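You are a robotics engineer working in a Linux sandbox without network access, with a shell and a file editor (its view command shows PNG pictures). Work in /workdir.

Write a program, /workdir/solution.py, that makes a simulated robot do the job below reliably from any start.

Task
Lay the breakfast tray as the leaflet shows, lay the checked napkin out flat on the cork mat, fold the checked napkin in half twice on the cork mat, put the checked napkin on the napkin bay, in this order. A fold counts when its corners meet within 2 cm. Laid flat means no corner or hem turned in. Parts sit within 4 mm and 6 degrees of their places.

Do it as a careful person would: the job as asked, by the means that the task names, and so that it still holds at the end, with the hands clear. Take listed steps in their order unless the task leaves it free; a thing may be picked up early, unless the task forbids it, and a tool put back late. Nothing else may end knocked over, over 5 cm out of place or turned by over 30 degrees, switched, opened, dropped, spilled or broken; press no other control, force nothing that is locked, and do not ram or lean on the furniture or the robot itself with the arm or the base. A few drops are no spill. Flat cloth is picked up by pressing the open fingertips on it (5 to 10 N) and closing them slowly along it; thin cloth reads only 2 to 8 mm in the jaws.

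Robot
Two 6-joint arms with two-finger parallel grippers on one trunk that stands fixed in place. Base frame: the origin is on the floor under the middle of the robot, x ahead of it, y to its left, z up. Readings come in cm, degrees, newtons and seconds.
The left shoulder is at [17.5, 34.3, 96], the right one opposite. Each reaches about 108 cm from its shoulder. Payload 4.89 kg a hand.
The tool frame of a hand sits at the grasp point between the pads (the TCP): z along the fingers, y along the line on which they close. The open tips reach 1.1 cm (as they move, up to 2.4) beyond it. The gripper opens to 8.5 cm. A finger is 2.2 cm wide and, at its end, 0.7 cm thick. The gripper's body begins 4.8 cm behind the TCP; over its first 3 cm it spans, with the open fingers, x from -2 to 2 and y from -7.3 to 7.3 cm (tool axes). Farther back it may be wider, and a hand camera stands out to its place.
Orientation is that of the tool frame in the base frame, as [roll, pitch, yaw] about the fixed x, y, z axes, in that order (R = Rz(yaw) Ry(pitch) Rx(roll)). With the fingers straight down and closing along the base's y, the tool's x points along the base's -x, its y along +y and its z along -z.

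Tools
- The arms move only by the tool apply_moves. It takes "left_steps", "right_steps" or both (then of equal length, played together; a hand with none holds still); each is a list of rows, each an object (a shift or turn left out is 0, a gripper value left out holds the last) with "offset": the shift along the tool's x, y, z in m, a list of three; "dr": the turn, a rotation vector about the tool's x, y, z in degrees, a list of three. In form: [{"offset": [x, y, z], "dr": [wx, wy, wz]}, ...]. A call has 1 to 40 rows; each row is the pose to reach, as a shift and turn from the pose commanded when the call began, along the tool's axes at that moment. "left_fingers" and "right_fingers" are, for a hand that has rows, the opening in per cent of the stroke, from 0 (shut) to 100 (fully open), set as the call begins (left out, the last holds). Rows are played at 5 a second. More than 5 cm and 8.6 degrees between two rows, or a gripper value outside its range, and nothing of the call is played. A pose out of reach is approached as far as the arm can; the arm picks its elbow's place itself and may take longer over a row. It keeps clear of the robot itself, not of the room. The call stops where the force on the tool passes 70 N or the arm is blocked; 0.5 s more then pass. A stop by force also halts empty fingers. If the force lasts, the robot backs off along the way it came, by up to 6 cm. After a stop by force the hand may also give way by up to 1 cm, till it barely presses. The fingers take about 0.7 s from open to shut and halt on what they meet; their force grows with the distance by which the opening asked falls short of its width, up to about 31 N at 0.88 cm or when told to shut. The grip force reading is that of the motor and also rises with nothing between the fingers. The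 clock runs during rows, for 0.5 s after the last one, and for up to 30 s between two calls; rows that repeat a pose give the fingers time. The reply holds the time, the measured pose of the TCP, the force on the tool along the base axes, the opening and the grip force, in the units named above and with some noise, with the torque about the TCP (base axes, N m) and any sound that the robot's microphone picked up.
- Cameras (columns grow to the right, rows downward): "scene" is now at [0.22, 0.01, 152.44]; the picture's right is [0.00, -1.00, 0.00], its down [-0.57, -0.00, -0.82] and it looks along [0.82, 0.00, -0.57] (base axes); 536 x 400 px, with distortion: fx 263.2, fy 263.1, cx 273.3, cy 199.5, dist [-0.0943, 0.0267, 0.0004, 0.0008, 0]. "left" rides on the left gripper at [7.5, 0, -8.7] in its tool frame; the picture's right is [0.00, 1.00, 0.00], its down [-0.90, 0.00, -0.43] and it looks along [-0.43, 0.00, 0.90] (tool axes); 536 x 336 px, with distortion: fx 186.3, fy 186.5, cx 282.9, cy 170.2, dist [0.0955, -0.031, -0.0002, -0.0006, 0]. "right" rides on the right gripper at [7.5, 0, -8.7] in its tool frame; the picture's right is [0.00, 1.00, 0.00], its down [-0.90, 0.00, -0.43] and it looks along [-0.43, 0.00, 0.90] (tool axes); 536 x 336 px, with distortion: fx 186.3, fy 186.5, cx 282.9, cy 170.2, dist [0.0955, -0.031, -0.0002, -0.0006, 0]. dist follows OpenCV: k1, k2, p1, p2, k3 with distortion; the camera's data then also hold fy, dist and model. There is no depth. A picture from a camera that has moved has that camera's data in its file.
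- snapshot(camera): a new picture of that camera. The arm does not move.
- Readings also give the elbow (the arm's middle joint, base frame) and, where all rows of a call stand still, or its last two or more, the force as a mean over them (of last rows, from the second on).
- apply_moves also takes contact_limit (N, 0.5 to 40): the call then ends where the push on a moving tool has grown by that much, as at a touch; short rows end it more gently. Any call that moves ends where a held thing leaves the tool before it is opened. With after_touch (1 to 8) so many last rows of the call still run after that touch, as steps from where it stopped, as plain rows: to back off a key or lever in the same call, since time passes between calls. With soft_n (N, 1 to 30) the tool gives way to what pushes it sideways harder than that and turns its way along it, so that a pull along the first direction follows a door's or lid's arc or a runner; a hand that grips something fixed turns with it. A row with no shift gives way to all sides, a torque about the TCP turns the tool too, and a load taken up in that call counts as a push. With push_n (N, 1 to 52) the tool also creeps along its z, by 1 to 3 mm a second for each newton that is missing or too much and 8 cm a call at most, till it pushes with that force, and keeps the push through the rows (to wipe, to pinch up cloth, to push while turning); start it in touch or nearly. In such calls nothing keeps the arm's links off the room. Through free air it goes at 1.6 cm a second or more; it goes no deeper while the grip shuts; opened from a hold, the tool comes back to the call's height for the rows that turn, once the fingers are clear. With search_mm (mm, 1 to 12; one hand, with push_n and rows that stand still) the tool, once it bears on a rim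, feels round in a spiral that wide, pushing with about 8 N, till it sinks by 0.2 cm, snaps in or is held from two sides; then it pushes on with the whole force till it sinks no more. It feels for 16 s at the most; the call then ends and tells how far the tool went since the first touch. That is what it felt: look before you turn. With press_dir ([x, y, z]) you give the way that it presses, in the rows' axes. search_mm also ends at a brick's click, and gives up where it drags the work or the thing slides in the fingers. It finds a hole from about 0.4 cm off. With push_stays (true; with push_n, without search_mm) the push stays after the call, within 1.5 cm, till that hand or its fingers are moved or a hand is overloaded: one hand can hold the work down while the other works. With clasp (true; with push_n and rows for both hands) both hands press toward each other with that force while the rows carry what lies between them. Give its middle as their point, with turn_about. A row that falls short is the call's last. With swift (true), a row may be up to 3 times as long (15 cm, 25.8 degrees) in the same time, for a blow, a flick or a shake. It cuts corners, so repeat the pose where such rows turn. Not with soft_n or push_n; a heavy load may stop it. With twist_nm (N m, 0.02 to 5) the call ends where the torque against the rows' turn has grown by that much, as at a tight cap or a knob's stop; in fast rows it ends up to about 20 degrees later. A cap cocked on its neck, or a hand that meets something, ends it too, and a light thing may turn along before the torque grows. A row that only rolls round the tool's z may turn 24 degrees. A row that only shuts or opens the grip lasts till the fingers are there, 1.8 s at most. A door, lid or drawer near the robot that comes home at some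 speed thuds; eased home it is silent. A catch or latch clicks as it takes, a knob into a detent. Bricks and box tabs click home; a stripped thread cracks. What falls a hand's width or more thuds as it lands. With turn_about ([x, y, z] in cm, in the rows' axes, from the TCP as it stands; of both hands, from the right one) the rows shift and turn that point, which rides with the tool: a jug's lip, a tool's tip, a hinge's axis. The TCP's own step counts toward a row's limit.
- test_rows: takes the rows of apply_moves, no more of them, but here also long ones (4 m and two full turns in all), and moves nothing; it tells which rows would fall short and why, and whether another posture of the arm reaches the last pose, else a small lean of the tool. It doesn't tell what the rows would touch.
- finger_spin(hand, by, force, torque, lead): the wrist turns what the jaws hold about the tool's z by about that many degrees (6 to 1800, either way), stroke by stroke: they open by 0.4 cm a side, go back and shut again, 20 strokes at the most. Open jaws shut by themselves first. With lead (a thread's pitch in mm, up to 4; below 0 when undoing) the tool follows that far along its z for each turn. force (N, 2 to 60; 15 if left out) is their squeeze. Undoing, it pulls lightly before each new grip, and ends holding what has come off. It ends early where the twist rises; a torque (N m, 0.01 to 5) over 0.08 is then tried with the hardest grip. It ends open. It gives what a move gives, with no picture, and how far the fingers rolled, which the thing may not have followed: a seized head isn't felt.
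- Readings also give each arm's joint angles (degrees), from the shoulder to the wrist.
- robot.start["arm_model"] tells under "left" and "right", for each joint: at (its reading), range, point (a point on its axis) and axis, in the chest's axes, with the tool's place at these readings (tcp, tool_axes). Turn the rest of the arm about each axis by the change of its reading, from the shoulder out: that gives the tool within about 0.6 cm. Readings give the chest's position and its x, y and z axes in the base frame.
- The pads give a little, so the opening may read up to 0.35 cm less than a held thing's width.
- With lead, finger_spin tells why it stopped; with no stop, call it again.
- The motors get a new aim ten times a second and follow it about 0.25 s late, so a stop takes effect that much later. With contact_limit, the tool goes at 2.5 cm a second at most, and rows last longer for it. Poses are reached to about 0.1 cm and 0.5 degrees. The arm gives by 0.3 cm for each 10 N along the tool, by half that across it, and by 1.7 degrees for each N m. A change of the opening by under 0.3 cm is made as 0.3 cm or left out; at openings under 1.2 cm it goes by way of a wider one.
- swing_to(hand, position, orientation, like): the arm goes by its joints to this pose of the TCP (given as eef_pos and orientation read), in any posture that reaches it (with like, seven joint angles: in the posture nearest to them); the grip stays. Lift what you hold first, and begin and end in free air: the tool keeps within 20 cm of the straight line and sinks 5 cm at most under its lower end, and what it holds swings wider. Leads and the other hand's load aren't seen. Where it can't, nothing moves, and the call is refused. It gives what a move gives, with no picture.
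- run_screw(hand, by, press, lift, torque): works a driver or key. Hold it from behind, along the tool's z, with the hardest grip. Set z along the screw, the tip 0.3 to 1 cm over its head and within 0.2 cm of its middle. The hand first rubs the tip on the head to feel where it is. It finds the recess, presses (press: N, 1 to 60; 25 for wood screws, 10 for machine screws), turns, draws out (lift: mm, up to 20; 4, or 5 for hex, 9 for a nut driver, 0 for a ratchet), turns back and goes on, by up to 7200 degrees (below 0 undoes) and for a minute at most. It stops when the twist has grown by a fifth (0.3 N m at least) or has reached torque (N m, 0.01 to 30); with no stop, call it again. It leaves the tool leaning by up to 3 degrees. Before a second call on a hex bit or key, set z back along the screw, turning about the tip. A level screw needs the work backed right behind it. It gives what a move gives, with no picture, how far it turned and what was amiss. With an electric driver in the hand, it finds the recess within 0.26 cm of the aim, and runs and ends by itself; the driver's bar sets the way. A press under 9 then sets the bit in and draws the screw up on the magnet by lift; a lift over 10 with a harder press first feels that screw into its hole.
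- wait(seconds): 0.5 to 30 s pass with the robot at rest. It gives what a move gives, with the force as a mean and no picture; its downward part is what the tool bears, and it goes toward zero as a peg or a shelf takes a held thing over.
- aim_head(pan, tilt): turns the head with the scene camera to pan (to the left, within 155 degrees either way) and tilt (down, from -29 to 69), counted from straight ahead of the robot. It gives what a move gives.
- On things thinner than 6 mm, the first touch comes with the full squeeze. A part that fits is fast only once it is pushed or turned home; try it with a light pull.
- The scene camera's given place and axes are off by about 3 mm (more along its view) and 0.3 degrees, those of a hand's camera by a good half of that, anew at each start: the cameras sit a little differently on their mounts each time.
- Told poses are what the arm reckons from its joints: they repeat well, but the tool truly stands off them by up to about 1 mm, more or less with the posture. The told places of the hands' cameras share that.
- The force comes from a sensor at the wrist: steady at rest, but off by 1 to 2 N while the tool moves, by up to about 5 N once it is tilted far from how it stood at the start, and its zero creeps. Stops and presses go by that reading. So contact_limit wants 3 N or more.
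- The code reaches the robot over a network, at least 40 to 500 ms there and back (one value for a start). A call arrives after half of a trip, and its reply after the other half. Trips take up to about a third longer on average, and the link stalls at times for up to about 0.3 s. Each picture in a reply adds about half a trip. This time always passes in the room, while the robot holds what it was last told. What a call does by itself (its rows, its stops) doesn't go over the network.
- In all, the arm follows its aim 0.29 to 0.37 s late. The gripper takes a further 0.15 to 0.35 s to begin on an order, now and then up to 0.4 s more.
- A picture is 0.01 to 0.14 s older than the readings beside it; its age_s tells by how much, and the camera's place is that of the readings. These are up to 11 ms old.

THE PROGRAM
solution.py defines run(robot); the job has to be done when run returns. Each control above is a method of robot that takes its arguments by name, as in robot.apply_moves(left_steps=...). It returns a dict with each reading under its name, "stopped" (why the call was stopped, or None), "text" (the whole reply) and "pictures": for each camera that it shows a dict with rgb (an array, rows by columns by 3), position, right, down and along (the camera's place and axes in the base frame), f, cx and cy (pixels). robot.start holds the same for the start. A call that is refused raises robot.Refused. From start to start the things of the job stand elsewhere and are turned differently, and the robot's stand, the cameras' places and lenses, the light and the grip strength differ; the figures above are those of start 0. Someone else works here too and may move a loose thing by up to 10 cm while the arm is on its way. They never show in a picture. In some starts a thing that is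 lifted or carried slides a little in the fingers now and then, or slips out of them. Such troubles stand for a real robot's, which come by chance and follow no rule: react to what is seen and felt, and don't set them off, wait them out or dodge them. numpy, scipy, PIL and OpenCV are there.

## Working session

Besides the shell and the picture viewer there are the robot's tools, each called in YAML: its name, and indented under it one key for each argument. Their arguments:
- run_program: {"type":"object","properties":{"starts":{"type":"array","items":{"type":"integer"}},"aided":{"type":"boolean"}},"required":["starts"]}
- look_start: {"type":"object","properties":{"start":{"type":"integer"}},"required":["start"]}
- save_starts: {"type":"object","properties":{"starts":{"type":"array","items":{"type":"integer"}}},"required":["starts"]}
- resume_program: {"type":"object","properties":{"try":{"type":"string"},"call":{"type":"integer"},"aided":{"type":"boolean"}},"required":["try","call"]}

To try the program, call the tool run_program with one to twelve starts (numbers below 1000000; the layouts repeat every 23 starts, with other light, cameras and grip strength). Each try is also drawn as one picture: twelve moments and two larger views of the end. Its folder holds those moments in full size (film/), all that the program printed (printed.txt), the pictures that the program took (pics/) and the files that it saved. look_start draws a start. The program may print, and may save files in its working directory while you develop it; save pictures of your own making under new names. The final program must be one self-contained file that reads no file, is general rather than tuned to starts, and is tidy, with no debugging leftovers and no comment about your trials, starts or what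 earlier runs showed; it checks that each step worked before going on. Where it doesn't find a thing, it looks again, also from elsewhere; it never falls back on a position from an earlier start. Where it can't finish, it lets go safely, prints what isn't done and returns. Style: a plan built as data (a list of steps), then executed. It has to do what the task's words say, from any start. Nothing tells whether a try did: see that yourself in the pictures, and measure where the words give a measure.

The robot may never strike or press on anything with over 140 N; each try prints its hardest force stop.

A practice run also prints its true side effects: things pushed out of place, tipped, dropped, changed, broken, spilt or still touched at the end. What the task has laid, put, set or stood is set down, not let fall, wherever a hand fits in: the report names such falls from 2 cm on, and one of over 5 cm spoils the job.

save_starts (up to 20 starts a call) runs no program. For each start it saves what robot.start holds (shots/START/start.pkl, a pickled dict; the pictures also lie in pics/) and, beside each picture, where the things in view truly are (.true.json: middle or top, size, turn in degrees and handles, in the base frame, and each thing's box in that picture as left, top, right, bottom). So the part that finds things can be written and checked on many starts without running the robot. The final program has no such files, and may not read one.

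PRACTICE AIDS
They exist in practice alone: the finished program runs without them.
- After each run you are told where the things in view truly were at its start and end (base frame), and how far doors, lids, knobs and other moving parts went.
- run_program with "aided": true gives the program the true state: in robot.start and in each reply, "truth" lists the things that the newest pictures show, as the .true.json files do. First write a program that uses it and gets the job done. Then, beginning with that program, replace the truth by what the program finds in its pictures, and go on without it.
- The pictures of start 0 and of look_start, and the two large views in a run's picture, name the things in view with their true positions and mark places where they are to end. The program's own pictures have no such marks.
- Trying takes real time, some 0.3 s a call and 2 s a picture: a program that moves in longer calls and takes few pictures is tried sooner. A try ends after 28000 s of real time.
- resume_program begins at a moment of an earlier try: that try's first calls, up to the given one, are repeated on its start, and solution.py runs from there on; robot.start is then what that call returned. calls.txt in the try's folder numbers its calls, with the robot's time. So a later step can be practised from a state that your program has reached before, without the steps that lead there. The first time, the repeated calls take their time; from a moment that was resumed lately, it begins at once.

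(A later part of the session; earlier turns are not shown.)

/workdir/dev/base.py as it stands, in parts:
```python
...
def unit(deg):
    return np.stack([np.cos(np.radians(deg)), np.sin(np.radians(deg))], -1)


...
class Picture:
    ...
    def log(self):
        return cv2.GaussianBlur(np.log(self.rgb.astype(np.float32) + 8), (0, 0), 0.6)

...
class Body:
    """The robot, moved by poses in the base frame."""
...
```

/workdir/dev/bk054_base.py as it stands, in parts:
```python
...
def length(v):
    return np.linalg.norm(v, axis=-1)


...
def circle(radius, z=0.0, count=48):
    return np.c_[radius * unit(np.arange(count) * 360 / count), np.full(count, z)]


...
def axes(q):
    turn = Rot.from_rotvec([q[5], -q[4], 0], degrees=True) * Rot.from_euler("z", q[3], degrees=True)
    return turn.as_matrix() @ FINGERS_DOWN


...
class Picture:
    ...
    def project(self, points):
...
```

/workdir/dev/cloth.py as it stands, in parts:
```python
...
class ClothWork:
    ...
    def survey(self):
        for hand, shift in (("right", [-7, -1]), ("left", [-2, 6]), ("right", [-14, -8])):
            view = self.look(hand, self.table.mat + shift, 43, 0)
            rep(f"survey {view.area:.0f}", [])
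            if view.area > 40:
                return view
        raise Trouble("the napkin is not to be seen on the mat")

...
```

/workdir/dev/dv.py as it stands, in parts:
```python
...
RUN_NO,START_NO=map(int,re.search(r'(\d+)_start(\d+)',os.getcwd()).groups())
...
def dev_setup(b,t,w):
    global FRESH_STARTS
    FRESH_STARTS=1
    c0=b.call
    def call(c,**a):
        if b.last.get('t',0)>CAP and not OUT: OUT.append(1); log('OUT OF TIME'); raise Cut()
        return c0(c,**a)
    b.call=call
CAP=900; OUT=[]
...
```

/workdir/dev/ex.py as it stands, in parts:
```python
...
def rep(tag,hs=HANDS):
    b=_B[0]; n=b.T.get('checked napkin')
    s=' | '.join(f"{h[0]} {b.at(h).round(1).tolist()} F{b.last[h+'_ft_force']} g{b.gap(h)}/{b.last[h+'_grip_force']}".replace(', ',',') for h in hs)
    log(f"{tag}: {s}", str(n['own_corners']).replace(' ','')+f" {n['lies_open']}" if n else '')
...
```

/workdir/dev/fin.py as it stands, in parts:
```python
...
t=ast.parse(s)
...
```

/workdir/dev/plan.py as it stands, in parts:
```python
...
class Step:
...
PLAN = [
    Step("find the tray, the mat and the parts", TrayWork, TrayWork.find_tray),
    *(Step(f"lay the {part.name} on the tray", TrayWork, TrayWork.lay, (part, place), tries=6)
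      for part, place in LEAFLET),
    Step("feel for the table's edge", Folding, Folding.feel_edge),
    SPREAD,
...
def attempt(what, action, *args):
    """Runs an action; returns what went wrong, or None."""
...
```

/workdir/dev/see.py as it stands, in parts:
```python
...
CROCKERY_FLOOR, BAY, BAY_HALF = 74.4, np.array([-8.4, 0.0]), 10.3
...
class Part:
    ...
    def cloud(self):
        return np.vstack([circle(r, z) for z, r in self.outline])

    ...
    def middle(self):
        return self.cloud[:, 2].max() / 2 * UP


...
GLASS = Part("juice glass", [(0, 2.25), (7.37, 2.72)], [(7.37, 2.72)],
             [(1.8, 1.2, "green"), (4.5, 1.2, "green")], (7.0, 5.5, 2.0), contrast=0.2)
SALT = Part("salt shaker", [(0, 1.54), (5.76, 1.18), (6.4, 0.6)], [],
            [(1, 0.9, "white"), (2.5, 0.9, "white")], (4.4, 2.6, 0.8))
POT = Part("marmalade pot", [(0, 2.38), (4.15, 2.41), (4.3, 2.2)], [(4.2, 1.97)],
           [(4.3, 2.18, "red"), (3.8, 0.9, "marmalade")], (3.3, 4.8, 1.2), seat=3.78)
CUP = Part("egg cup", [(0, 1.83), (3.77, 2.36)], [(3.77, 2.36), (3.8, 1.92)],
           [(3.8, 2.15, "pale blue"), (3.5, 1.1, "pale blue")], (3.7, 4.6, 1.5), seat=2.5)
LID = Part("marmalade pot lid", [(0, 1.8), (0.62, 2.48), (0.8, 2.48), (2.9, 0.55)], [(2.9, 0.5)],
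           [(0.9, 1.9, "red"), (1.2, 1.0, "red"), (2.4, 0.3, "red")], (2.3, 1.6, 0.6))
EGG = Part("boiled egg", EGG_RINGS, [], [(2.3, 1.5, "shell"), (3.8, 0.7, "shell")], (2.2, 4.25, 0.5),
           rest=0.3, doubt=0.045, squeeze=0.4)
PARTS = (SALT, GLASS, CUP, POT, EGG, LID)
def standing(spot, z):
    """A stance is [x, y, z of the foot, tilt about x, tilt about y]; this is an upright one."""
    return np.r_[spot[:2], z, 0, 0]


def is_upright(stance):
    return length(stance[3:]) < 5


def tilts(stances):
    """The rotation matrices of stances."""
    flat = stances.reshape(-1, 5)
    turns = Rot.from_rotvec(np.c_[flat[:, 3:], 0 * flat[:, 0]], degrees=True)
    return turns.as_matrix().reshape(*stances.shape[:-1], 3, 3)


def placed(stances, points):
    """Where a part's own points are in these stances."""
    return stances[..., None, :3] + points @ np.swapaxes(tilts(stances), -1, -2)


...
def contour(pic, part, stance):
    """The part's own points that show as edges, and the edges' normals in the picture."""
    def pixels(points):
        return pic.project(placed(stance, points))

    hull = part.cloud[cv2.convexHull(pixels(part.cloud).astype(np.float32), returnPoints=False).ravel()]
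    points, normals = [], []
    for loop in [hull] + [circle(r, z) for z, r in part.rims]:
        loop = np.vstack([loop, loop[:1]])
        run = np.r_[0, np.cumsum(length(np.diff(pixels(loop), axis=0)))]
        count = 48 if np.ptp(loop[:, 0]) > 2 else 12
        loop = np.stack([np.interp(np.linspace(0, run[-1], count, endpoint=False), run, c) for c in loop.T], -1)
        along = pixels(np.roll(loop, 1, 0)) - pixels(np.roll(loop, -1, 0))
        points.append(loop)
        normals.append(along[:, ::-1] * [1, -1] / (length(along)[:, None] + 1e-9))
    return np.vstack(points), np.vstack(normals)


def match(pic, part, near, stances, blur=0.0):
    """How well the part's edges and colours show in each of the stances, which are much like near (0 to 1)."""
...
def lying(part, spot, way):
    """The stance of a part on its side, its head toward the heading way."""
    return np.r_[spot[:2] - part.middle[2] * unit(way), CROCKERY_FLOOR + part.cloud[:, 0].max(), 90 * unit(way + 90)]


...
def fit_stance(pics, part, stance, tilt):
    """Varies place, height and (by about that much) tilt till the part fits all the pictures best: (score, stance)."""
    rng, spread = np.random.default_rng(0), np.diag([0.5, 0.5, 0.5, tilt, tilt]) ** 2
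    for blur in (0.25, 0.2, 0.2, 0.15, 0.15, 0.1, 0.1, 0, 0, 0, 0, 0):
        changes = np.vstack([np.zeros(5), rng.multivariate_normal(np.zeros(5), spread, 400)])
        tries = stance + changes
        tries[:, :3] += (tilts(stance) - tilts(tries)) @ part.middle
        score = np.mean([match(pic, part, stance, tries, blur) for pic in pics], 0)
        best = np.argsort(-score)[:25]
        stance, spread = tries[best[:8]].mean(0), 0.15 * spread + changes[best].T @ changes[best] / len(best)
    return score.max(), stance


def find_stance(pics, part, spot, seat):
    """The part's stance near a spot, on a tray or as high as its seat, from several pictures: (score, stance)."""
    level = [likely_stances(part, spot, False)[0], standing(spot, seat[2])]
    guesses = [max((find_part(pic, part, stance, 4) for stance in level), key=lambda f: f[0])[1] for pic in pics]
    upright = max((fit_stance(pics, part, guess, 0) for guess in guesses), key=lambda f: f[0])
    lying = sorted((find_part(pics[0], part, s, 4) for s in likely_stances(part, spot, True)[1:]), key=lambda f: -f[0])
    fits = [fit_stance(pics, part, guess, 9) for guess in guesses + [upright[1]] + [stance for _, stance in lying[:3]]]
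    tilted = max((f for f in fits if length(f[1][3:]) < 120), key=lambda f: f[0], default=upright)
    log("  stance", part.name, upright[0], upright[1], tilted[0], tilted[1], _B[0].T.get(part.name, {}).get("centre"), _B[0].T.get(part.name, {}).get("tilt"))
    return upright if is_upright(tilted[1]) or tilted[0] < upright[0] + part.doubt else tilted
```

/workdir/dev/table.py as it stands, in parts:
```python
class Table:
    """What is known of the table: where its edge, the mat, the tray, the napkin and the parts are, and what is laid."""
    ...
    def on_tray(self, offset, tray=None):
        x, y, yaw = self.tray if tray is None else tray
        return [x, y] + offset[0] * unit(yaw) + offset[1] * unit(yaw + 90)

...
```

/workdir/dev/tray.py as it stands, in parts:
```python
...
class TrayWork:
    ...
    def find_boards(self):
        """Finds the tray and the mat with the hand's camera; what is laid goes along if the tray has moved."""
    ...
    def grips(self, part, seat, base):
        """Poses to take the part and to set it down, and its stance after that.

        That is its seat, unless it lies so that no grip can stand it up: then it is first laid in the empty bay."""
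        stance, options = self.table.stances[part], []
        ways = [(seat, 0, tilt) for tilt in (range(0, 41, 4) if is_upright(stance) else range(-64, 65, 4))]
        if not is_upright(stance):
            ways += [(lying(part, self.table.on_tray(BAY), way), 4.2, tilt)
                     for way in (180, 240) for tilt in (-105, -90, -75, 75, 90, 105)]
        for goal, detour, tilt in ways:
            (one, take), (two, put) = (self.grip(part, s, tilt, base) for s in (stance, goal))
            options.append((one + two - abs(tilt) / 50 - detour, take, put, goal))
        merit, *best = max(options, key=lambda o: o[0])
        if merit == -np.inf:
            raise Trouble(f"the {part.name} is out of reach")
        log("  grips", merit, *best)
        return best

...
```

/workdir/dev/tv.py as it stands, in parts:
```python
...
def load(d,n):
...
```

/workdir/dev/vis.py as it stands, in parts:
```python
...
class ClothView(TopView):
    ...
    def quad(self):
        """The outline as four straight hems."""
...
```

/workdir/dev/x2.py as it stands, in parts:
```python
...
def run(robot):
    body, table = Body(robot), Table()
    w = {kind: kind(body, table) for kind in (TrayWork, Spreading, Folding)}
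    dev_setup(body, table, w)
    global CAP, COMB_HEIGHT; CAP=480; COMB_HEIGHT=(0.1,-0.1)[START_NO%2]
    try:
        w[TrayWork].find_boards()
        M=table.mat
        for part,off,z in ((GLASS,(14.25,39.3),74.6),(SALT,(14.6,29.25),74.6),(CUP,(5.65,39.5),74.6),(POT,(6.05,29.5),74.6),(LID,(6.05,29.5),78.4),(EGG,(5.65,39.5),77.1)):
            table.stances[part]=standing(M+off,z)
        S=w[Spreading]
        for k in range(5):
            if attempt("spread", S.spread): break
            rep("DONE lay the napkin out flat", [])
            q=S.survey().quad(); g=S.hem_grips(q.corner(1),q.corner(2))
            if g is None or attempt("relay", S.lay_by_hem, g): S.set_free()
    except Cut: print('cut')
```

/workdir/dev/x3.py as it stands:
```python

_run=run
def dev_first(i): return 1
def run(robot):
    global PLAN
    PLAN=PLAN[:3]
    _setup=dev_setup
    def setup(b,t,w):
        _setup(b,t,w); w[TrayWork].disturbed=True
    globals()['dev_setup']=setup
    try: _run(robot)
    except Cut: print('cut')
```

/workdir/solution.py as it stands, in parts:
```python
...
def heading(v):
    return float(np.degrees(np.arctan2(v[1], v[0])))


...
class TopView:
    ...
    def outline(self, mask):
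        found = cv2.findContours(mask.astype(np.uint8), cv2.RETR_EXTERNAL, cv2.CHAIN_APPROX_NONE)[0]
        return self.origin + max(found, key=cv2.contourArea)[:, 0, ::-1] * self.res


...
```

```bash
cd /workdir/runs; cat 056_*/log.txt | cut -c1-260 | head -90; ls 056_start1003/pics | wc -l
```

```text
[159.7 c5] boards [85.01, 27.5, 1.0] [85.0, -7.0, 0.0]
[173.6 c13] mount [-0.08, 0.13, 0.42] [-0.1, -0.03, -0.03] 14 rms 0.02 tray [84.9, 27.48, 0.12]
[176.8 c15]   stock salt shaker 0.61 [95.02, 47.73, 75.94, 77.94, 45.0]
[176.8 c15]   stock juice glass 0.54 [97.06, 50.76, 74.4, 0.0, 0.0]
[176.8 c15]   stock egg cup 0.68 [76.66, 52.76, 74.4, 0.0, 0.0]
[176.8 c15]   stock marmalade pot 0.68 [86.76, 51.76, 74.4, 0.0, 0.0]
[176.8 c15]   stock boiled egg 0.65 [69.46, 47.24, 74.7, 0.0, 0.0]
[176.8 c15]   stock marmalade pot lid 0.56 [78.88, 46.0, 74.4, 0.0, 0.0]
[190.4 c21]   stance salt shaker 0.37 [95.95, 46.43, 74.51, 0.0, 0.0] 0.65 [95.46, 47.66, 76.17, 88.75, 39.5] [96.8, 44.8, 75.8] 94
[190.4 c21]   grips -7.6 [97.08, 43.39, 77.12, 113.39, 5.94, 10.39] [75.3, 27.43, 77.47, 0.0, -0.0, 1.16] [79.7, 27.46, 75.94, -0.0, -90.0]
[196.5 c23]   hover salt shaker 0.67 [95.54, 47.6, 76.17, 88.75, 39.5]
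[203.0 c25]    stop: stopped in row 16 (left hand): the force on the tool changed by as much as was asked; the commanded pose now l
[203.0 c26]   between 0.58 [0.02, -0.08, 0.0, 0.0, 0.0]
[206.0 c27] gripped: l [97.2,43.3,77.9,113.4,6.2,10.3] F[-0.2,-0.2,0.3] g2.61/43.9 [[73.4,-9.7,74.1],[84.7,-15.5,74.2],[92.5,-10.3,74.1],[70.7,-0.6,74.1]] 0.26
[206.0 c27]   way [97.17, 43.31, 85.99, 92.81, 40.13, 80.52, 88.46, 36.95, 80.51, 84.1, 33.77, 80.46, 79.75, 30.59, 80.52, 75.39, 27.41, 80.66]
[212.5 c28] carried: l [75.4,27.4,80.6,-0.0,-0.3,1.0] F[0.1,-0.1,-0.4] g2.61/43.4 [[73.4,-9.7,74.1],[84.7,-15.5,74.2],[92.5,-10.3,74.1],[70.7,-0.6,74.1]] 0.26
[215.8 c29]    stop: stopped in row 12 (left hand): the force on the tool changed by as much as was asked; the commanded pose now l
[217.1 c30] touched 0.38: l [75.4,27.4,78.6,0.1,0.3,1.0] F[0.2,-0.4,0.1] g2.61/43.8 [[73.4,-9.7,74.1],[84.7,-15.5,74.2],[92.5,-10.3,74.1],[70.7,-0.6,74.1]] 0.26
[233.3 c39]   stance salt shaker 0.51 [78.03, 27.35, 75.86, 0.0, 0.0] 0.67 [79.8, 27.26, 75.44, -2.5, -90.63] [76.5, 27.3, 76.0] 94
[233.3 c39]   grips -4.08 [75.38, 27.39, 76.92, -1.58, 0.65, -0.3] [75.3, 27.43, 77.47, 0.0, -0.0, 1.16] [79.7, 27.46, 75.94, -0.0, -90.0]
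[240.1 c41]   hover salt shaker 0.63 [80.1, 27.22, 75.44, -2.5, -90.63]
[246.9 c44]   between 0.47 [-1.02, 0.0, 0.0, 0.0, 0.0]
[246.9 c44] TROUBLE lay the salt shaker on the tray the salt shaker is not between the fingers
[253.6 c48] boards [84.9, 27.73, 0.12] [85.0, -7.0]
[267.4 c56] mount [-0.09, 0.14, 0.42] [-0.11, -0.03, -0.03] 13 rms 0.03 tray [84.9, 27.49, 0.19]
[278.8 c62]   stance salt shaker 0.5 [78.08, 27.3, 75.93, 0.0, 0.0] 0.67 [79.79, 27.27, 75.69, -1.85, -93.56] [76.5, 27.3, 76.0] 94
[278.8 c62]   grips -4.21 [75.31, 27.35, 76.94, -1.13, 3.58, 0.08] [75.3, 27.43, 77.47, -0.0, -0.0, 1.16] [79.7, 27.46, 75.94, -0.0, -90.0]
[285.3 c64]   hover salt shaker 0.64 [80.07, 27.25, 75.69, -1.85, -93.56]
[292.6 c67]   between 0.46 [-1.04, 0.02, 0.0, 0.0, 0.0]
[292.6 c67] TROUBLE lay the salt shaker on the tray the salt shaker is not between the fingers
[299.5 c71] boards [85.16, 27.74, -0.81] [85.0, -7.0]
[313.5 c79] mount [-0.1, 0.14, 0.42] [-0.11, -0.03, -0.04] 15 rms 0.02 tray [84.93, 27.5, 0.08]
[324.9 c85]   stance salt shaker 0.49 [78.09, 27.33, 75.81, 0.0, 0.0] 0.68 [79.8, 27.29, 75.65, -1.59, -93.73] [76.5, 27.3, 76.0] 94
[324.9 c85]   grips -4.53 [75.31, 27.36, 76.89, -0.96, 3.75, 0.24] [75.33, 27.45, 77.47, -0.0, -0.0, 1.14] [79.73, 27.48, 75.94, -0.0, -90.0]
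[332.0 c87]   hover salt shaker 0.64 [80.08, 27.29, 75.65, -1.59, -93.73]
[339.1 c90]   between 0.44 [-1.08, -0.04, 0.0, 0.0, 0.0]
[339.1 c90] TROUBLE lay the salt shaker on the tray the salt shaker is not between the fingers
[345.8 c94] boards [84.93, 27.75, 0.08] [85.0, -7.0]
[359.6 c102] mount [-0.09, 0.13, 0.43] [-0.11, -0.03, -0.03] 13 rms 0.02 tray [84.91, 27.49, 0.17]
[371.1 c108]   stance salt shaker 0.5 [78.09, 27.32, 76.0, 0.0, 0.0] 0.66 [79.82, 27.28, 75.72, -1.35, -94.56] [76.5, 27.3, 76.0] 94
[371.1 c108]   grips -4.64 [75.31, 27.33, 76.89, -0.8, 4.57, 0.39] [75.31, 27.44, 77.47, -0.0, -0.0, 1.15] [79.71, 27.47, 75.94, -0.0, -90.0]
[379.5 c110]   hover salt shaker 0.64 [80.04, 27.28, 75.72, -1.35, -94.56]
[386.9 c113]   between 0.42 [-0.9, -0.02, 0.0, 0.0, 0.0]
[386.9 c113] TROUBLE lay the salt shaker on the tray the salt shaker is not between the fingers
[393.6 c117] boards [85.17, 27.74, -0.83] [85.0, -7.0]
[407.6 c125] mount [-0.09, 0.13, 0.43] [-0.11, -0.03, -0.03] 13 rms 0.01 tray [84.92, 27.5, 0.11]
[419.1 c131]   stance salt shaker 0.5 [78.1, 27.31, 75.87, 0.0, 0.0] 0.67 [79.83, 27.27, 75.9, -1.67, -95.45] [76.5, 27.3, 76.0] 94
[419.1 c131]   grips -4.07 [75.3, 27.34, 77.01, -0.99, 5.47, 0.18] [75.32, 27.45, 77.47, -0.0, -0.0, 1.14] [79.72, 27.48, 75.94, -0.0, -90.0]
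[426.4 c133]   hover salt shaker 0.64 [79.97, 27.25, 75.9, -1.67, -95.45]
[433.8 c136]   between 0.4 [-0.48, -0.04, 0.0, 0.0, 0.0]
[436.9 c137] gripped: l [75.4,27.4,77.1,-1.0,5.4,-0.1] F[-0.1,0.0,3.0] g2.65/44.4 [[73.4,-9.7,74.1],[84.7,-15.5,74.2],[92.5,-10.3,74.1],[70.7,-0.6,74.1]] 0.26
[436.9 c137]   way [75.43, 27.35, 79.81, 75.44, 27.37, 79.82, 75.44, 27.39, 79.79, 75.45, 27.41, 79.88, 75.45, 27.43, 79.96, 75.46, 27.45, 80.04]
[442.6 c138] carried: l [75.5,27.3,79.8,-0.1,0.2,1.0] F[-0.1,-0.5,-0.7] g2.65/44.0 [[73.4,-9.7,74.1],[84.7,-15.5,74.2],[92.5,-10.3,74.1],[70.7,-0.6,74.1]] 0.26
[446.3 c139]    stop: stopped in row 15 (left hand): the force on the tool changed by as much as was asked; the commanded pose now l
[447.6 c140] touched -0.12: l [75.5,27.5,77.4,-0.1,-0.4,1.5] F[-0.1,-0.2,-1.0] g2.65/43.7 [[73.4,-9.7,74.1],[84.7,-15.5,74.2],[92.5,-10.3,74.1],[70.7,-0.6,74.1]] 0.26
[464.4 c149]   stance salt shaker 0.51 [77.92, 27.5, 75.94, 0.0, 0.0] 0.69 [79.36, 27.49, 76.7, -0.5, -112.16] [76.4, 27.5, 75.9] 94
[464.4 c149]   grips -7.09 [75.1, 27.48, 76.56, 0.04, 7.16, 0.87] [75.72, 27.45, 77.42, 0.15, -15.0, 1.12] [79.72, 27.48, 75.94, -0.0, -90.0]
[471.7 c151]   hover salt shaker 0.58 [79.74, 27.51, 76.7, -0.5, -112.16]
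[479.1 c153]    stop: stopped in row 17 (left hand): the force on the tool changed by as much as was asked; the commanded pose now l
[479.1 c154]   between 0.38 [-0.7, -0.06, 0.0, 0.0, 0.0]
[482.0 c155] gripped: l [75.5,27.5,77.2,-0.1,7.3,0.9] F[-0.8,-0.4,3.8] g2.73/43.2 [[73.4,-9.7,74.1],[84.7,-15.5,74.2],[92.5,-10.3,74.1],[70.7,-0.6,74.1]] 0.26
[482.0 c155]   way [75.54, 27.47, 80.62, 75.67, 27.46, 80.59, 75.8, 27.46, 80.49, 75.93, 27.45, 80.38, 76.06, 27.45, 80.24, 76.19, 27.44, 80.37]
[487.8 c156] carried: l [76.1,27.5,80.2,0.1,-15.3,1.1] F[0.1,-0.6,-0.7] g2.69/43.9 [[73.4,-9.7,74.1],[84.7,-15.5,74.2],[92.5,-10.3,74.1],[70.7,-0.6,74.1]] 0.26
[490.6 c157]    stop: stopped in row 10 (left hand): the force on the tool changed by as much as was asked; the commanded pose now l
[492.0 c158] touched 0.69: l [76.2,27.4,78.6,0.1,-15.2,1.1] F[0.4,-0.4,0.0] g2.69/44.3 [[73.4,-9.7,74.1],[84.7,-15.5,74.2],[92.5,-10.3,74.1],[70.7,-0.6,74.1]] 0.26
[497.7 c161] TROUBLE lay the salt shaker on the tray the salt shaker does not sit in its place
[502.1 c164] boards [85.18, 27.99, -0.89] [85.0, -7.0]
[516.5 c172] mount [-0.09, 0.14, 0.43] [-0.11, -0.03, -0.04] 14 rms 0.02 tray [85.04, 27.73, -0.45]
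[528.0 c178]   stance salt shaker 0.5 [78.04, 27.6, 75.88, 0.0, 0.0] 0.67 [79.85, 27.7, 75.61, 5.05, -93.3] [76.6, 27.5, 76.0] 94
[528.0 c178]   grips -5.96 [75.38, 27.35, 76.87, 3.22, 3.21, 4.24] [75.44, 27.77, 77.47, -0.0, -0.0, 0.89] [79.84, 27.79, 75.94, -0.0, -90.0]
[535.2 c180]   hover salt shaker 0.64 [80.11, 27.72, 75.61, 5.05, -93.3]
[542.7 c182]    stop: stopped in row 17 (left hand): the force on the tool changed by as much as was asked; the commanded pose now l
[542.7 c183]   between 0.47 [-0.82, -0.06, 0.0, 0.0, 0.0]
[542.7 c183] TROUBLE lay the salt shaker on the tray the salt shaker is not between the fingers
146
```

```bash
cd /workdir/dev; ls ../runs/056_start1003/pics | sed -n 20,50p | tr '\n' ' '; cat q1.py | head -30; ls ../runs/056_start1003
```

```text
115_left.png 118_left.json 118_left.png 120_left.json 120_left.png 124_left.json 124_left.png 134_left.json 134_left.png 137_left.json 137_left.png 139_left.json 139_left.png 142_left.json 142_left.png 145_left.json 145_left.png 150_left.json 150_left.png 152_left.json 152_left.png 154_left.json 154_left.png 156_left.json 156_left.png 159_left.json 159_left.png 161_left.json 161_left.png 163_left.json 163_left.png import sys; from tv import *
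d=sys.argv[1]; m=np.array(list(map(float,sys.argv[2:4])))
for n in sys.argv[4:]:
    pic,f=load(d,n); v=S.ClothView(pic,m)
    s=f'{n} area {v.area/S.NAPKIN**2:.3f}'
    if v.area>600:
        q=v.quad(); s+=f' sides {q.sides.round(1)} short {q.short.round(1)} max {np.abs(q.tips-m).max():.1f}'
    print(s)
calls.txt
film
film.png
log.txt
pics
printed.txt
solution.py
truths.json
```

```bash
cd /workdir/dev; cat tv.py | head -30; grep -n snapshot ../runs/056_start1003/calls.txt | sed -n 20,50p | cut -c1-100; python3 - <<'E'
import json
T=json.load(open('/workdir/runs/056_start1003/truths.json'))
print([(i,t['n']) for i,t in enumerate(T)][:24])
E
ls ../runs/056_start1003/pics/*.png | head -24 | xargs -n1 basename | tr '\n' ' '
```

```text
"""tv.py out cols px run_start mx my half pics... : top views (x up, y left) of saved pictures"""
import sys,json,glob,cv2,numpy as np
sys.path.insert(0,'/workdir')
import importlib.util
sp=importlib.util.spec_from_file_location('S','/workdir/solution.py'); S=importlib.util.module_from_spec(sp); sys.modules['S']=S; sp.loader.exec_module(S)
def load(d,n):
    f=glob.glob(f'/workdir/runs/{d}/pics/{int(n):03d}_[lr]*.png') if not n[-1] in 'LR' else glob.glob(f'/workdir/runs/{d}/pics/{int(n[:-1]):03d}_{n[-1].lower()}*.png')
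    f=f[0]; j=json.load(open(f[:-4]+'.json')); j['rgb']=cv2.imread(f)[...,::-1]
    pic=S.Picture(j)
    # tool frame from the camera
    C=np.array([[0,1,0],[-0.902,0,-0.431],[-0.431,0,0.902]])
    r=pic.R.T@C; p=pic.pos-r@S.CAMERA
    pic.blank_hand(p,r,8.5)
    return pic,f
if __name__=='__main__':
    out,cols,px,d=sys.argv[1],int(sys.argv[2]),int(sys.argv[3]),sys.argv[4]; m=np.array(list(map(float,sys.argv[5:7]))); half=float(sys.argv[7])
    ims=[]
    for n in sys.argv[8:]:
        pic,f=load(d,n)
        v=S.TopView(pic,m,half,74.1,2*half/px)
        im=np.ascontiguousarray(v.rgb[:px,:px][::-1,::-1,::-1])
        lab=f.split('/')[-1][:-4]
        cv2.putText(im,lab,(3,13),0,0.45,(0,0,0),3);cv2.putText(im,lab,(3,13),0,0.45,(0,255,255),1)
        ims.append(im)
    while len(ims)%cols: ims.append(np.zeros_like(ims[0]))
    cv2.imwrite(out,np.vstack([np.hstack(ims[k:k+cols]) for k in range(0,len(ims),cols)]))
47:47 94.1 s snapshot
51:51 101.8 s snapshot
53:53 104.8 s snapshot
55:55 108.0 s snapshot
57:57 112.7 s snapshot
59:59 115.9 s snapshot
61:61 118.7 s snapshot
63:63 122.2 s snapshot
65:65 127.6 s snapshot
67:67 136.6 s snapshot
73:73 150.2 s snapshot
76:76 155.5 s snapshot
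78:78 160.0 s snapshot
80:80 162.9 s snapshot
82:82 166.1 s snapshot
84:84 170.7 s snapshot
86:86 173.8 s snapshot
88:88 177.2 s snapshot
90:90 181.8 s snapshot
92:92 185.3 s snapshot
94:94 190.8 s snapshot
96:96 196.8 s snapshot
99:99 203.4 s snapshot
108:108 224.8 s snapshot
110:110 228.3 s snapshot
112:112 233.6 s snapshot
114:114 240.5 s snapshot
117:117 247.2 s snapshot
121:121 253.9 s snapshot
123:123 256.9 s snapshot
125:125 260.1 s snapshot
[(0, 3), (1, 5), (2, 7), (3, 9), (4, 11), (5, 13), (6, 15), (7, 17), (8, 19), (9, 21), (10, 23), (11, 26), (12, 35), (13, 37), (14, 39), (15, 41), (16, 44), (17, 48), (18, 50), (19, 52), (20, 54), (21, 56), (22, 58), (23, 60)]
094_left.png 097_scene.png 099_left.png 101_left.png 104_left.png 106_left.png 108_left.png 111_left.png 113_left.png 115_left.png 118_left.png 120_left.png 124_left.png 134_left.png 137_left.png 139_left.png 142_left.png 145_left.png 150_left.png 152_left.png 154_left.png 156_left.png 159_left.png 161_left.png 
```

```bash
cd /workdir/dev; python3 fin.py; cat > /tmp/o.py <<'E'
import sys; sys.path.insert(0,'/workdir/dev')
from tv import *
from S import *
ims=[]; pics=[]
for n in ('134','137','139'):
    pic,f=load('056_start1003',n); pic.pos=pic.pos+0; pics.append(pic)
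    im=cv2.resize(pic.rgb[...,::-1],None,fx=5,fy=5,interpolation=cv2.INTER_CUBIC)
    c=pic.project(np.array([[76.5,27.3,76.0]]))[0]
    for st,col in (([79.8, 27.26, 75.44, -2.5, -90.63],(0,0,255)),([79.7,27.3,76.2,0,-94],(0,255,0))):
        pts,_=contour(pic,SALT,np.array(st))
        for p in pic.project(placed(np.array(st),pts)): cv2.circle(im,tuple(((p+.5)*5).astype(int)),1,col,-1)
    x,y=(c*5).astype(int); ims.append(im[y-220:y+220,x-220:x+220])
cv2.imwrite('/tmp/o.png',np.hstack(ims))
E
python3 /tmp/o.py
```

```text
unused ['_']
undefined []
1740 lines; over 120: 0 over 130: 0
```

View /tmp/o.png

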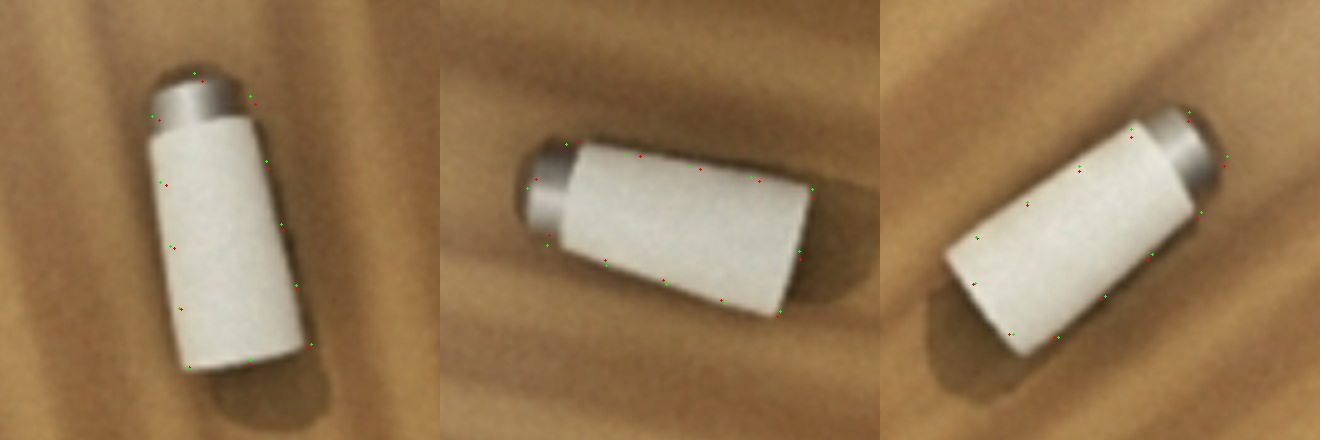

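```bash
cd /workdir/dev; python3 - <<'E'
s=open('see.py').read()
s=s.replace("count = 48 if np.ptp(loop[:, 0]) > 2 else 12","count = 48 if length(loop[:, :2]).max() > 1 else 12")
open('see.py','w').write(s)
E
python3 fin.py; cat > /tmp/o.py <<'E'
import sys; sys.path.insert(0,'/workdir/dev')
from tv import *
from S import *
import os
fs=sorted(int(f[:3]) for f in os.listdir('/workdir/runs/056_start1003/pics') if f.endswith('left.png'))
T=json.load(open('/workdir/runs/056_start1003/truths.json'))
T=[t for t in T if t['cam']=='left']; fs=fs[1:]
print(len(T),len(fs))
def pic_at(n):
    i=[t['n'] for t in T].index(n); pic,f=load('056_start1003',str(fs[i]))
    shift,turn=np.array([[-0.08,0.13,0.42],np.radians([-0.1,-0.03,-0.03])])@axes(np.array(T[i]['q']['left'])).T
    pic.pos,pic.R=pic.pos+shift,Rot.from_rotvec(turn).apply(pic.R); return pic
for n,spot in ((21,[96.8,44.8]),(39,[76.5,27.3]),(62,[76.5,27.3]),(149,[76.5,27.4]),(178,[76.5,27.4])):
    pics=[pic_at(k) for k in (n-4,n-2,n)]
    sc,st=find_stance(pics,SALT,np.array(spot),standing([0,0],74.6))
    print(n,round(sc,2),st.round(2),placed(st,SALT.middle[None])[0].round(2),placed(st,SALT.cloud)[:,2].min().round(2))
E
python3 /tmp/o.py
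```

```text
unused ['_']
undefined []
1740 lines; over 120: 0 over 130: 0
71 71
21 0.65 [95.47 47.66 76.17 88.77 39.4 ] [96.75 44.76 75.78] 74.29
39 0.68 [ 79.85  27.31  76.09  -0.62 -97.72] [76.68 27.33 75.66] 74.15
62 0.69 [  79.48   27.3    76.67   -0.84 -110.  ] [76.48 27.32 75.58] 73.59
149 0.69 [  79.34   27.49   76.75   -0.4  -112.57] [76.39 27.5  75.52] 73.45
178 0.68 [  79.55   27.66   76.55    5.27 -110.67] [76.56 27.52 75.42] 73.41
```

```bash
cd /workdir/dev; python3 - <<'E'
s=open('see.py').read()
s=s.replace("""        score = np.mean([match(pic, part, stance, tries, blur)""","""        tries[:, 2] += np.maximum(0, CROCKERY_FLOOR - placed(tries, part.cloud[::5])[..., 2].min(-1))
        score = np.mean([match(pic, part, stance, tries, blur)""")
open('see.py','w').write(s)
E
python3 fin.py; python3 /tmp/o.py
```

```text
unused ['_']
undefined []
1741 lines; over 120: 0 over 130: 0
71 71
21 0.65 [95.46 47.65 76.19 88.38 39.15] [96.75 44.75 75.82] 74.35
39 0.68 [ 79.84  27.3   76.37  -0.77 -98.38] [76.67 27.33 75.9 ] 74.36
62 0.68 [ 79.82  27.3   76.19  -0.61 -96.5 ] [76.64 27.32 75.83] 74.36
149 0.68 [ 79.72  27.49  76.52  -0.17 -99.98] [76.57 27.49 75.97] 74.36
178 0.67 [ 79.86  27.69  76.36   5.29 -98.39] [76.7  27.52 75.89] 74.34
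```

```bash
cd /workdir/dev; python3 - <<'E'
s=open('tray.py').read()
s=s.replace('''        stance, options = self.table.stances[part], []
''','''        stance, bay, options = self.table.stances[part], self.table.on_tray(BAY), []
''')
s=s.replace('''        if not is_upright(stance):
            ways += [(lying(part, self.table.on_tray(BAY), way), 4.2, tilt)
                     for way in (180, 240) for tilt in (-105, -90, -75, 75, 90, 105)]
''','''        if not is_upright(stance) and length(stance[:2] - bay) > 6:
            ways += [(lying(part, bay, way), 4.2, tilt) for way in (180, 240) for tilt in (-105, -90, -75, 75, 90, 105)]
''')
open('tray.py','w').write(s)
E
python3 fin.py; ./mk.sh base.py vis.py see.py ex.py dv.py table.py tray.py cloth.py fold.py plan.py x3.py
```

```text
unused ['_']
undefined []
1740 lines; over 120: 0 over 130: 0
```

resume_program:
  try: "054_start1003"
  call: 73
  aided: true

```text
start 1003: the program ran to its end; ended at 473 s after 146 calls; force stops 0; side effects: none; picture: runs/057_start1003/film.png
truly, at the start (base frame, cm): juice glass middle [97.5, 51.4, 78.2], turned -3.0 degrees; salt shaker middle [92.1, 45.2, 77.6], turned -3.0 degrees; marmalade pot middle [87.0, 52.2, 76.6], turned -3.0 degrees; egg cup middle [76.8, 53.0, 76.3], turned -3.0 degrees; marmalade pot lid middle [79.2, 46.3, 75.8], turned -17.0 degrees; boiled egg middle [69.7, 47.4, 77.5], turned -3.0 degrees; checked napkin middle [80.5, -8.6, 75.9], its own corners [[73.4, -9.7, 74.1], [84.7, -15.5, 74.2], [92.5, -10.3, 74.1], [70.7, -0.6, 74.1]], 26% lying open; cork mat top [85.0, -7.0, 74.0], turned -90.0 degrees; napkin bay top [76.6, 27.5, 74.6], turned -90.0 degrees
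truly, at the end (base frame, cm): juice glass middle [99.3, 32.3, 78.4], turned -17.0 degrees; salt shaker middle [99.5, 22.3, 77.8], turned 135.0 degrees; marmalade pot middle [86.9, 51.7, 76.6], turned -4.0 degrees; egg cup middle [76.8, 52.7, 76.3], turned -4.0 degrees; marmalade pot lid middle [79.0, 45.9, 75.8], turned -18.0 degrees; boiled egg middle [69.6, 47.2, 77.5], turned -4.0 degrees; checked napkin middle [80.5, -8.6, 75.9], its own corners [[73.4, -9.7, 74.1], [84.7, -15.5, 74.2], [92.5, -10.3, 74.1], [70.7, -0.6, 74.1]], 26% lying open; cork mat top [85.0, -7.0, 74.0], turned -90.0 degrees; napkin bay top [76.6, 27.5, 74.6], turned -90.0 degrees
lay the salt shaker on the tray: the salt shaker is not between the fingers
lay the salt shaker on the tray: the salt shaker does not sit in its place
The job is done.
```

```bash
cd /workdir/runs; cat 057_*/log.txt | sed 's/\[\[73.4.*//' | cut -c1-240 | head -90
```

```text
[159.7 c5] boards [85.01, 27.5, 1.0] [85.0, -7.0, 0.0]
[173.5 c13] mount [-0.07, 0.12, 0.41] [-0.12, -0.06, -0.04] 15 rms 0.02 tray [84.91, 27.47, 0.19]
[176.7 c15]   stock salt shaker 0.61 [95.21, 47.3, 75.94, 77.94, 45.0]
[176.7 c15]   stock juice glass 0.55 [97.11, 50.81, 74.4, 0.0, 0.0]
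[176.7 c15]   stock egg cup 0.68 [76.67, 52.77, 74.4, 0.0, 0.0]
[176.7 c15]   stock marmalade pot 0.68 [86.79, 51.75, 74.4, 0.0, 0.0]
[176.7 c15]   stock boiled egg 0.64 [69.45, 47.25, 74.7, 0.0, 0.0]
[176.7 c15]   stock marmalade pot lid 0.55 [78.89, 45.99, 74.4, 0.0, 0.0]
[190.4 c21]   stance salt shaker 0.37 [95.96, 46.41, 74.4, 0.0, 0.0] 0.66 [95.43, 47.59, 76.44, 90.52, 40.6] [96.8, 44.8, 75.8] 94
[190.4 c21]   grips -7.16 [97.08, 43.3, 77.23, 113.4, 4.89, 12.2] [75.31, 27.41, 77.47, -0.0, -0.0, 1.17] [79.71, 27.44, 75.94, -0.0, -90.0]
[197.7 c23]   hover salt shaker 0.66 [95.57, 47.53, 76.44, 90.52, 40.6]
[204.5 c26]   between 0.46 [0.0, -0.06, 0.0, 0.0, 0.0]
[207.5 c27] gripped: l [97.2,43.2,77.2,113.5,4.7,12.2] F[0.4,-0.6,1.4] g2.65/43.8 
[207.5 c27]   way [97.23, 43.17, 85.06, 92.84, 40.02, 79.79, 88.44, 36.87, 79.77, 84.05, 33.72, 79.73, 79.65, 30.56, 79.83, 75.26, 27.41, 79.95]
[214.1 c28] carried: l [75.2,27.5,79.9,-0.1,0.2,1.1] F[-0.2,-0.2,-0.5] g2.65/44.4 
[217.1 c29]    stop: stopped in row 11 (left hand): the force on the tool changed by as much as was asked; the commanded pose now l
[218.4 c30] touched 0.65: l [75.2,27.4,78.1,-0.1,0.2,1.1] F[0.2,-0.5,0.1] g2.65/43.8 
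[234.8 c39]   stance salt shaker 0.48 [78.18, 28.26, 75.15, 0.0, 0.0] 0.67 [79.89, 28.37, 76.47, 2.09, -99.48] [76.6, 28.3, 75.9] 94
[234.8 c39]   grips -4.19 [74.42, 28.22, 76.78, 0.76, 47.46, 2.46] [99.17, 23.42, 79.94, 108.09, 16.15, -49.43] [99.55, 22.27, 74.6, 0.0, 0.0]
[243.2 c41]   hover salt shaker 0.55 [79.41, 28.33, 76.47, 2.09, -99.48]
[250.7 c43]    stop: stopped in row 17 (left hand): the force on the tool changed by as much as was asked; the commanded pose now l
[250.7 c44]   between 0.31 [2.52, 0.02, 0.0, 0.0, 0.0]
[250.7 c44] TROUBLE lay the salt shaker on the tray the salt shaker is not between the fingers
[257.7 c48] boards [85.16, 27.72, -0.81] [85.0, -7.0]
[271.6 c56] mount [-0.08, 0.12, 0.41] [-0.12, -0.06, -0.04] 13 rms 0.02 tray [84.92, 27.48, 0.22]
[283.1 c62]   stance salt shaker 0.51 [77.98, 28.33, 76.04, 0.0, 0.0] 0.68 [79.89, 28.4, 76.36, 3.07, -98.31] [76.6, 28.3, 76.0] 94
[283.1 c62]   grips -4.45 [74.51, 28.18, 76.85, 1.26, 42.28, 3.34] [99.16, 23.49, 79.86, 108.1, 17.4, -53.23] [99.56, 22.29, 74.6, 0.0, 0.0]
[290.3 c64]   hover salt shaker 0.59 [79.71, 28.38, 76.36, 3.07, -98.31]
[297.2 c66]    stop: stopped in row 17 (left hand): the force on the tool changed by as much as was asked; the commanded pose now l
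[297.2 c67]   between 0.34 [0.04, 0.0, 0.0, 0.0, 0.0]
[300.2 c68] gripped: l [74.3,28.1,77.1,1.3,42.7,2.7] F[-1.4,-1.2,3.2] g2.61/44.0 
[300.2 c68]   way [74.3, 28.13, 79.68, 79.25, 27.26, 80.16, 84.21, 26.38, 81.34, 89.16, 25.51, 82.24, 94.12, 24.64, 82.73, 99.07, 23.77, 82.49]
[305.7 c69] carried: l [99.1,23.9,82.3,108.3,17.3,-52.9] F[-2.2,2.0,0.2] g2.61/44.2 
[308.9 c70]    stop: stopped in row 12 (left hand): the force on the tool changed by as much as was asked; the commanded pose now l
[310.2 c71] touched 0.63: l [99.2,23.8,80.5,108.2,17.3,-53.0] F[-1.8,2.5,0.5] g2.61/43.1 
[313.9 c73]    stop: stopped in row 6 (left hand): the force on the tool changed by as much as was asked; the commanded pose now li
[315.3 c74] touched 0.74: l [98.8,23.8,80.6,108.1,17.8,-53.4] F[-1.8,2.4,1.3] g2.61/43.2 
[318.9 c76]    stop: stopped in row 5 (left hand): the force on the tool changed by as much as was asked; the commanded pose now li
[320.2 c77] touched 0.69: l [99.3,23.7,80.6,108.3,17.5,-52.9] F[-1.8,2.4,0.7] g2.61/43.4 
[324.0 c79]    stop: stopped in row 6 (left hand): the force on the tool changed by as much as was asked; the commanded pose now li
[325.4 c80] touched 0.62: l [99.0,24.0,80.5,108.2,17.4,-53.4] F[-1.9,2.6,0.7] g2.57/43.9 
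[328.6 c82]    stop: stopped in row 4 (left hand): the force on the tool changed by as much as was asked; the commanded pose now li
[329.9 c83] touched 1.09: l [99.0,23.5,81.0,107.8,17.1,-53.2] F[-1.4,3.1,0.7] g2.57/44.1 
[333.2 c85]    stop: stopped in row 4 (left hand): the force on the tool changed by as much as was asked; the commanded pose now li
[334.6 c86] touched 1.06: l [99.0,23.7,80.9,108.3,17.6,-53.2] F[-2.1,2.3,0.7] g2.57/43.6 
[340.2 c89]   sits salt shaker 0 [0.0, 0.0, 0.0, 0.0, 0.0] [98.9, 25.5, 76.5] 93
[354.6 c95]   stance salt shaker 0.4 [98.61, 26.12, 74.98, 0.0, 0.0] 0.71 [99.35, 22.24, 76.62, -90.12, -14.13] [98.9, 25.5, 76.5] 93
[354.6 c95] TROUBLE lay the salt shaker on the tray the salt shaker does not sit in its place
[362.5 c98] boards [85.17, 27.73, 0.22] [85.0, -7.0]
[376.5 c106] mount [-0.08, 0.12, 0.41] [-0.12, -0.06, -0.04] 11 rms 0.02 tray [84.93, 27.5, 0.1]
[387.8 c112]   stance salt shaker 0.4 [98.62, 26.16, 75.25, 0.0, 0.0] 0.73 [99.34, 22.32, 76.67, -91.53, -13.4] [98.9, 25.5, 76.5] 93
[387.8 c112]   grips -0.95 [98.51, 27.93, 77.32, 98.21, 8.34, -55.89] [98.68, 22.46, 80.24, -11.91, 35.23, -7.43] [99.56, 22.27, 74.6, 0.0, 0.0]
[397.3 c114]   hover salt shaker 0.78 [99.38, 22.18, 76.67, -91.53, -13.4]
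[404.2 c117]   between 0.69 [0.0, 0.06, 0.0, 0.0, 0.0]
[407.0 c118] gripped: l [98.5,27.8,77.4,98.1,8.5,-55.7] F[-2.9,2.1,2.8] g2.61/43.5 
[407.0 c118]   way [98.52, 27.8, 79.3, 98.53, 26.74, 80.39, 98.53, 25.67, 81.55, 98.54, 24.61, 82.41, 98.54, 23.55, 82.91, 98.55, 22.49, 82.82]
[412.5 c119] carried: l [98.6,22.5,82.7,-11.8,35.2,-7.5] F[-1.5,0.7,-0.2] g2.61/44.3 
[416.6 c120]    stop: stopped in row 16 (left hand): the force on the tool changed by as much as was asked; the commanded pose now l
[417.9 c121] touched -0.06: l [98.6,22.5,80.2,-11.8,35.3,-7.6] F[-0.9,0.7,0.4] g2.61/44.2 
[423.8 c125]   sits salt shaker 0.63 [0.26, -0.08, 0.0, 0.0, 0.0] [99.5, 22.3, 77.8] 0
[435.6 c131]   stance salt shaker 0.59 [99.44, 22.32, 74.82, 0.0, 0.0] 0.59 [99.46, 22.34, 74.82, 0.45, -0.46] [99.5, 22.3, 77.8] 0
[435.6 c131] DONE lay the salt shaker on the tray:  
[435.6 c131]   grips 2.6 [97.12, 50.81, 81.36, 5.52, 11.94, 1.16] [99.18, 32.29, 81.56, -5.95, 11.94, -1.24] [99.17, 32.29, 74.6, 0.0, 0.0]
[442.5 c133]   hover juice glass 0.57 [97.21, 50.89, 74.4, 0.0, 0.0]
[447.3 c136]   between 0.46 [0.0, -0.04, 0.0, 0.0, 0.0]
[450.4 c137] gripped: l [97.2,50.9,81.4,5.8,11.8,1.0] F[-0.3,-0.2,0.4] g5.54/44.0 
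[450.4 c137]   way [97.23, 50.88, 83.89, 97.62, 47.16, 83.9, 98.02, 43.44, 83.9, 98.41, 39.73, 83.9, 98.8, 36.01, 83.91, 99.19, 32.29, 83.91]
[456.0 c138] carried: l [99.2,32.4,83.8,-6.1,11.9,-1.3] F[-0.3,0.2,-0.7] g5.54/44.1 
[459.8 c139]    stop: stopped in row 15 (left hand): the force on the tool changed by as much as was asked; the commanded pose now l
[461.1 c140] touched 0.01: l [99.1,32.3,81.6,-6.0,11.9,-1.3] F[-0.2,-0.2,0.5] g5.54/43.3 
[466.1 c144]   sits juice glass 0.52 [-0.06, -0.04, 0.0, 0.0, 0.0] [99.3, 32.3, 78.4] 0
[466.1 c144] DONE lay the juice glass on the tray:  
```

```bash
cd /workdir/dev; python3 - <<'E'
s=open('see.py').read()
s=s.replace('''def find_stance(pics''','''def at_rest(part, stance):
    """The stance, with the tilt that the part has when it lies on its side if it is close to that."""
    rise, widening = np.subtract(*part.outline[1::-1])
    tilt, rest = 90 - heading([rise, widening]), stance.copy()
    if tilt > 70 and -4 < length(stance[3:]) - tilt < 12:
        rest[3:] *= tilt / length(stance[3:])
        rest[:3] += (tilts(stance) - tilts(rest)) @ part.middle
    return rest


def find_stance(pics''')
s=s.replace('''    return upright if is_upright(tilted[1]) or tilted[0] < upright[0] + part.doubt else tilted
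''','''    if is_upright(tilted[1]) or tilted[0] < upright[0] + part.doubt:
        return upright
    return tilted[0], at_rest(part, tilted[1])
''')
open('see.py','w').write(s)
E
python3 fin.py; python3 /tmp/o.py; python3 - <<'E'
import sys; sys.path.insert(0,'/workdir')
from solution import *
for p in PARTS:
    rise,w=np.subtract(*p.outline[1::-1]); print(p.name,90-heading([rise,w]))
E
```

```text
unused ['_']
undefined []
1752 lines; over 120: 0 over 130: 0
71 71
21 0.65 [95.45 47.67 76.02 85.56 37.9 ] [96.75 44.75 75.82] 74.48
39 0.68 [ 79.87  27.3   76.1   -0.73 -93.57] [76.67 27.33 75.9 ] 74.57
62 0.68 [ 79.83  27.3   76.02  -0.59 -93.57] [76.64 27.32 75.83] 74.49
149 0.68 [ 79.76  27.49  76.17  -0.16 -93.58] [76.57 27.49 75.97] 74.63
178 0.67 [ 79.88  27.69  76.09   5.02 -93.44] [76.7  27.52 75.89] 74.55
salt shaker 93.57633437499736
juice glass 86.35107197411861
egg cup 81.99759976613659
marmalade pot 89.58582085659067
boiled egg 21.460750037465417
marmalade pot lid 42.357454705935275
```

```bash
cd /workdir/dev; cat > x4.py <<'E'

# experiment: napkin only, twice
def run(robot):
    body, table = Body(robot), Table()
    w = {kind: kind(body, table) for kind in (TrayWork, Spreading, Folding)}
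    dev_setup(body, table, w)
    global CAP; CAP=820
    try:
        w[TrayWork].find_boards()
        M=table.mat
        for part,off,z in ((GLASS,(14.25,39.3),74.6),(SALT,(14.6,29.25),74.6),(CUP,(5.65,39.5),74.6),(POT,(6.05,29.5),74.6),(LID,(6.05,29.5),78.4),(EGG,(5.65,39.5),77.1)):
            table.stances[part]=standing(M+off,z)
        S,F=w[Spreading],w[Folding]
        attempt("edge",F.feel_edge)
        for k in range(3):
            if attempt("spread", S.spread): break
            rep("DONE lay the napkin out flat", [])
            if k==0 and START_NO%2==0:
                q=S.survey().quad(); d=2.5*unit(45+90*(START_NO//2%4))
                log('FORCED',q.tips,q.sides,q.short,d)
                attempt("draw back",S.draw_back,q.middle-d,d)
                v=S.survey(); q=v.quad(); log('AFTER',v.area,q.tips,q.sides,q.short)
                if attempt("spread", S.spread): break
                rep("DONE flat again", [])
            for st in PLAN[9:]:
                if st.worker is TrayWork: continue
                for t in range(3):
                    m=attempt(st.what,st.action,F)
                    if m is None: rep("DONE "+st.what,[]); break
                    attempt("let go",F.set_free)
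                    if isinstance(m,Undone): break
                if m is not None: break
    except Cut: print('cut')
E
./mk.sh base.py vis.py see.py ex.py dv.py table.py tray.py cloth.py fold.py plan.py x4.py; python3 -c "
import sys; sys.path.insert(0,'/workdir')
import re
s=open('/workdir/dev/plan.py').read(); print(s.count('Step('))"
```

```text
10
```

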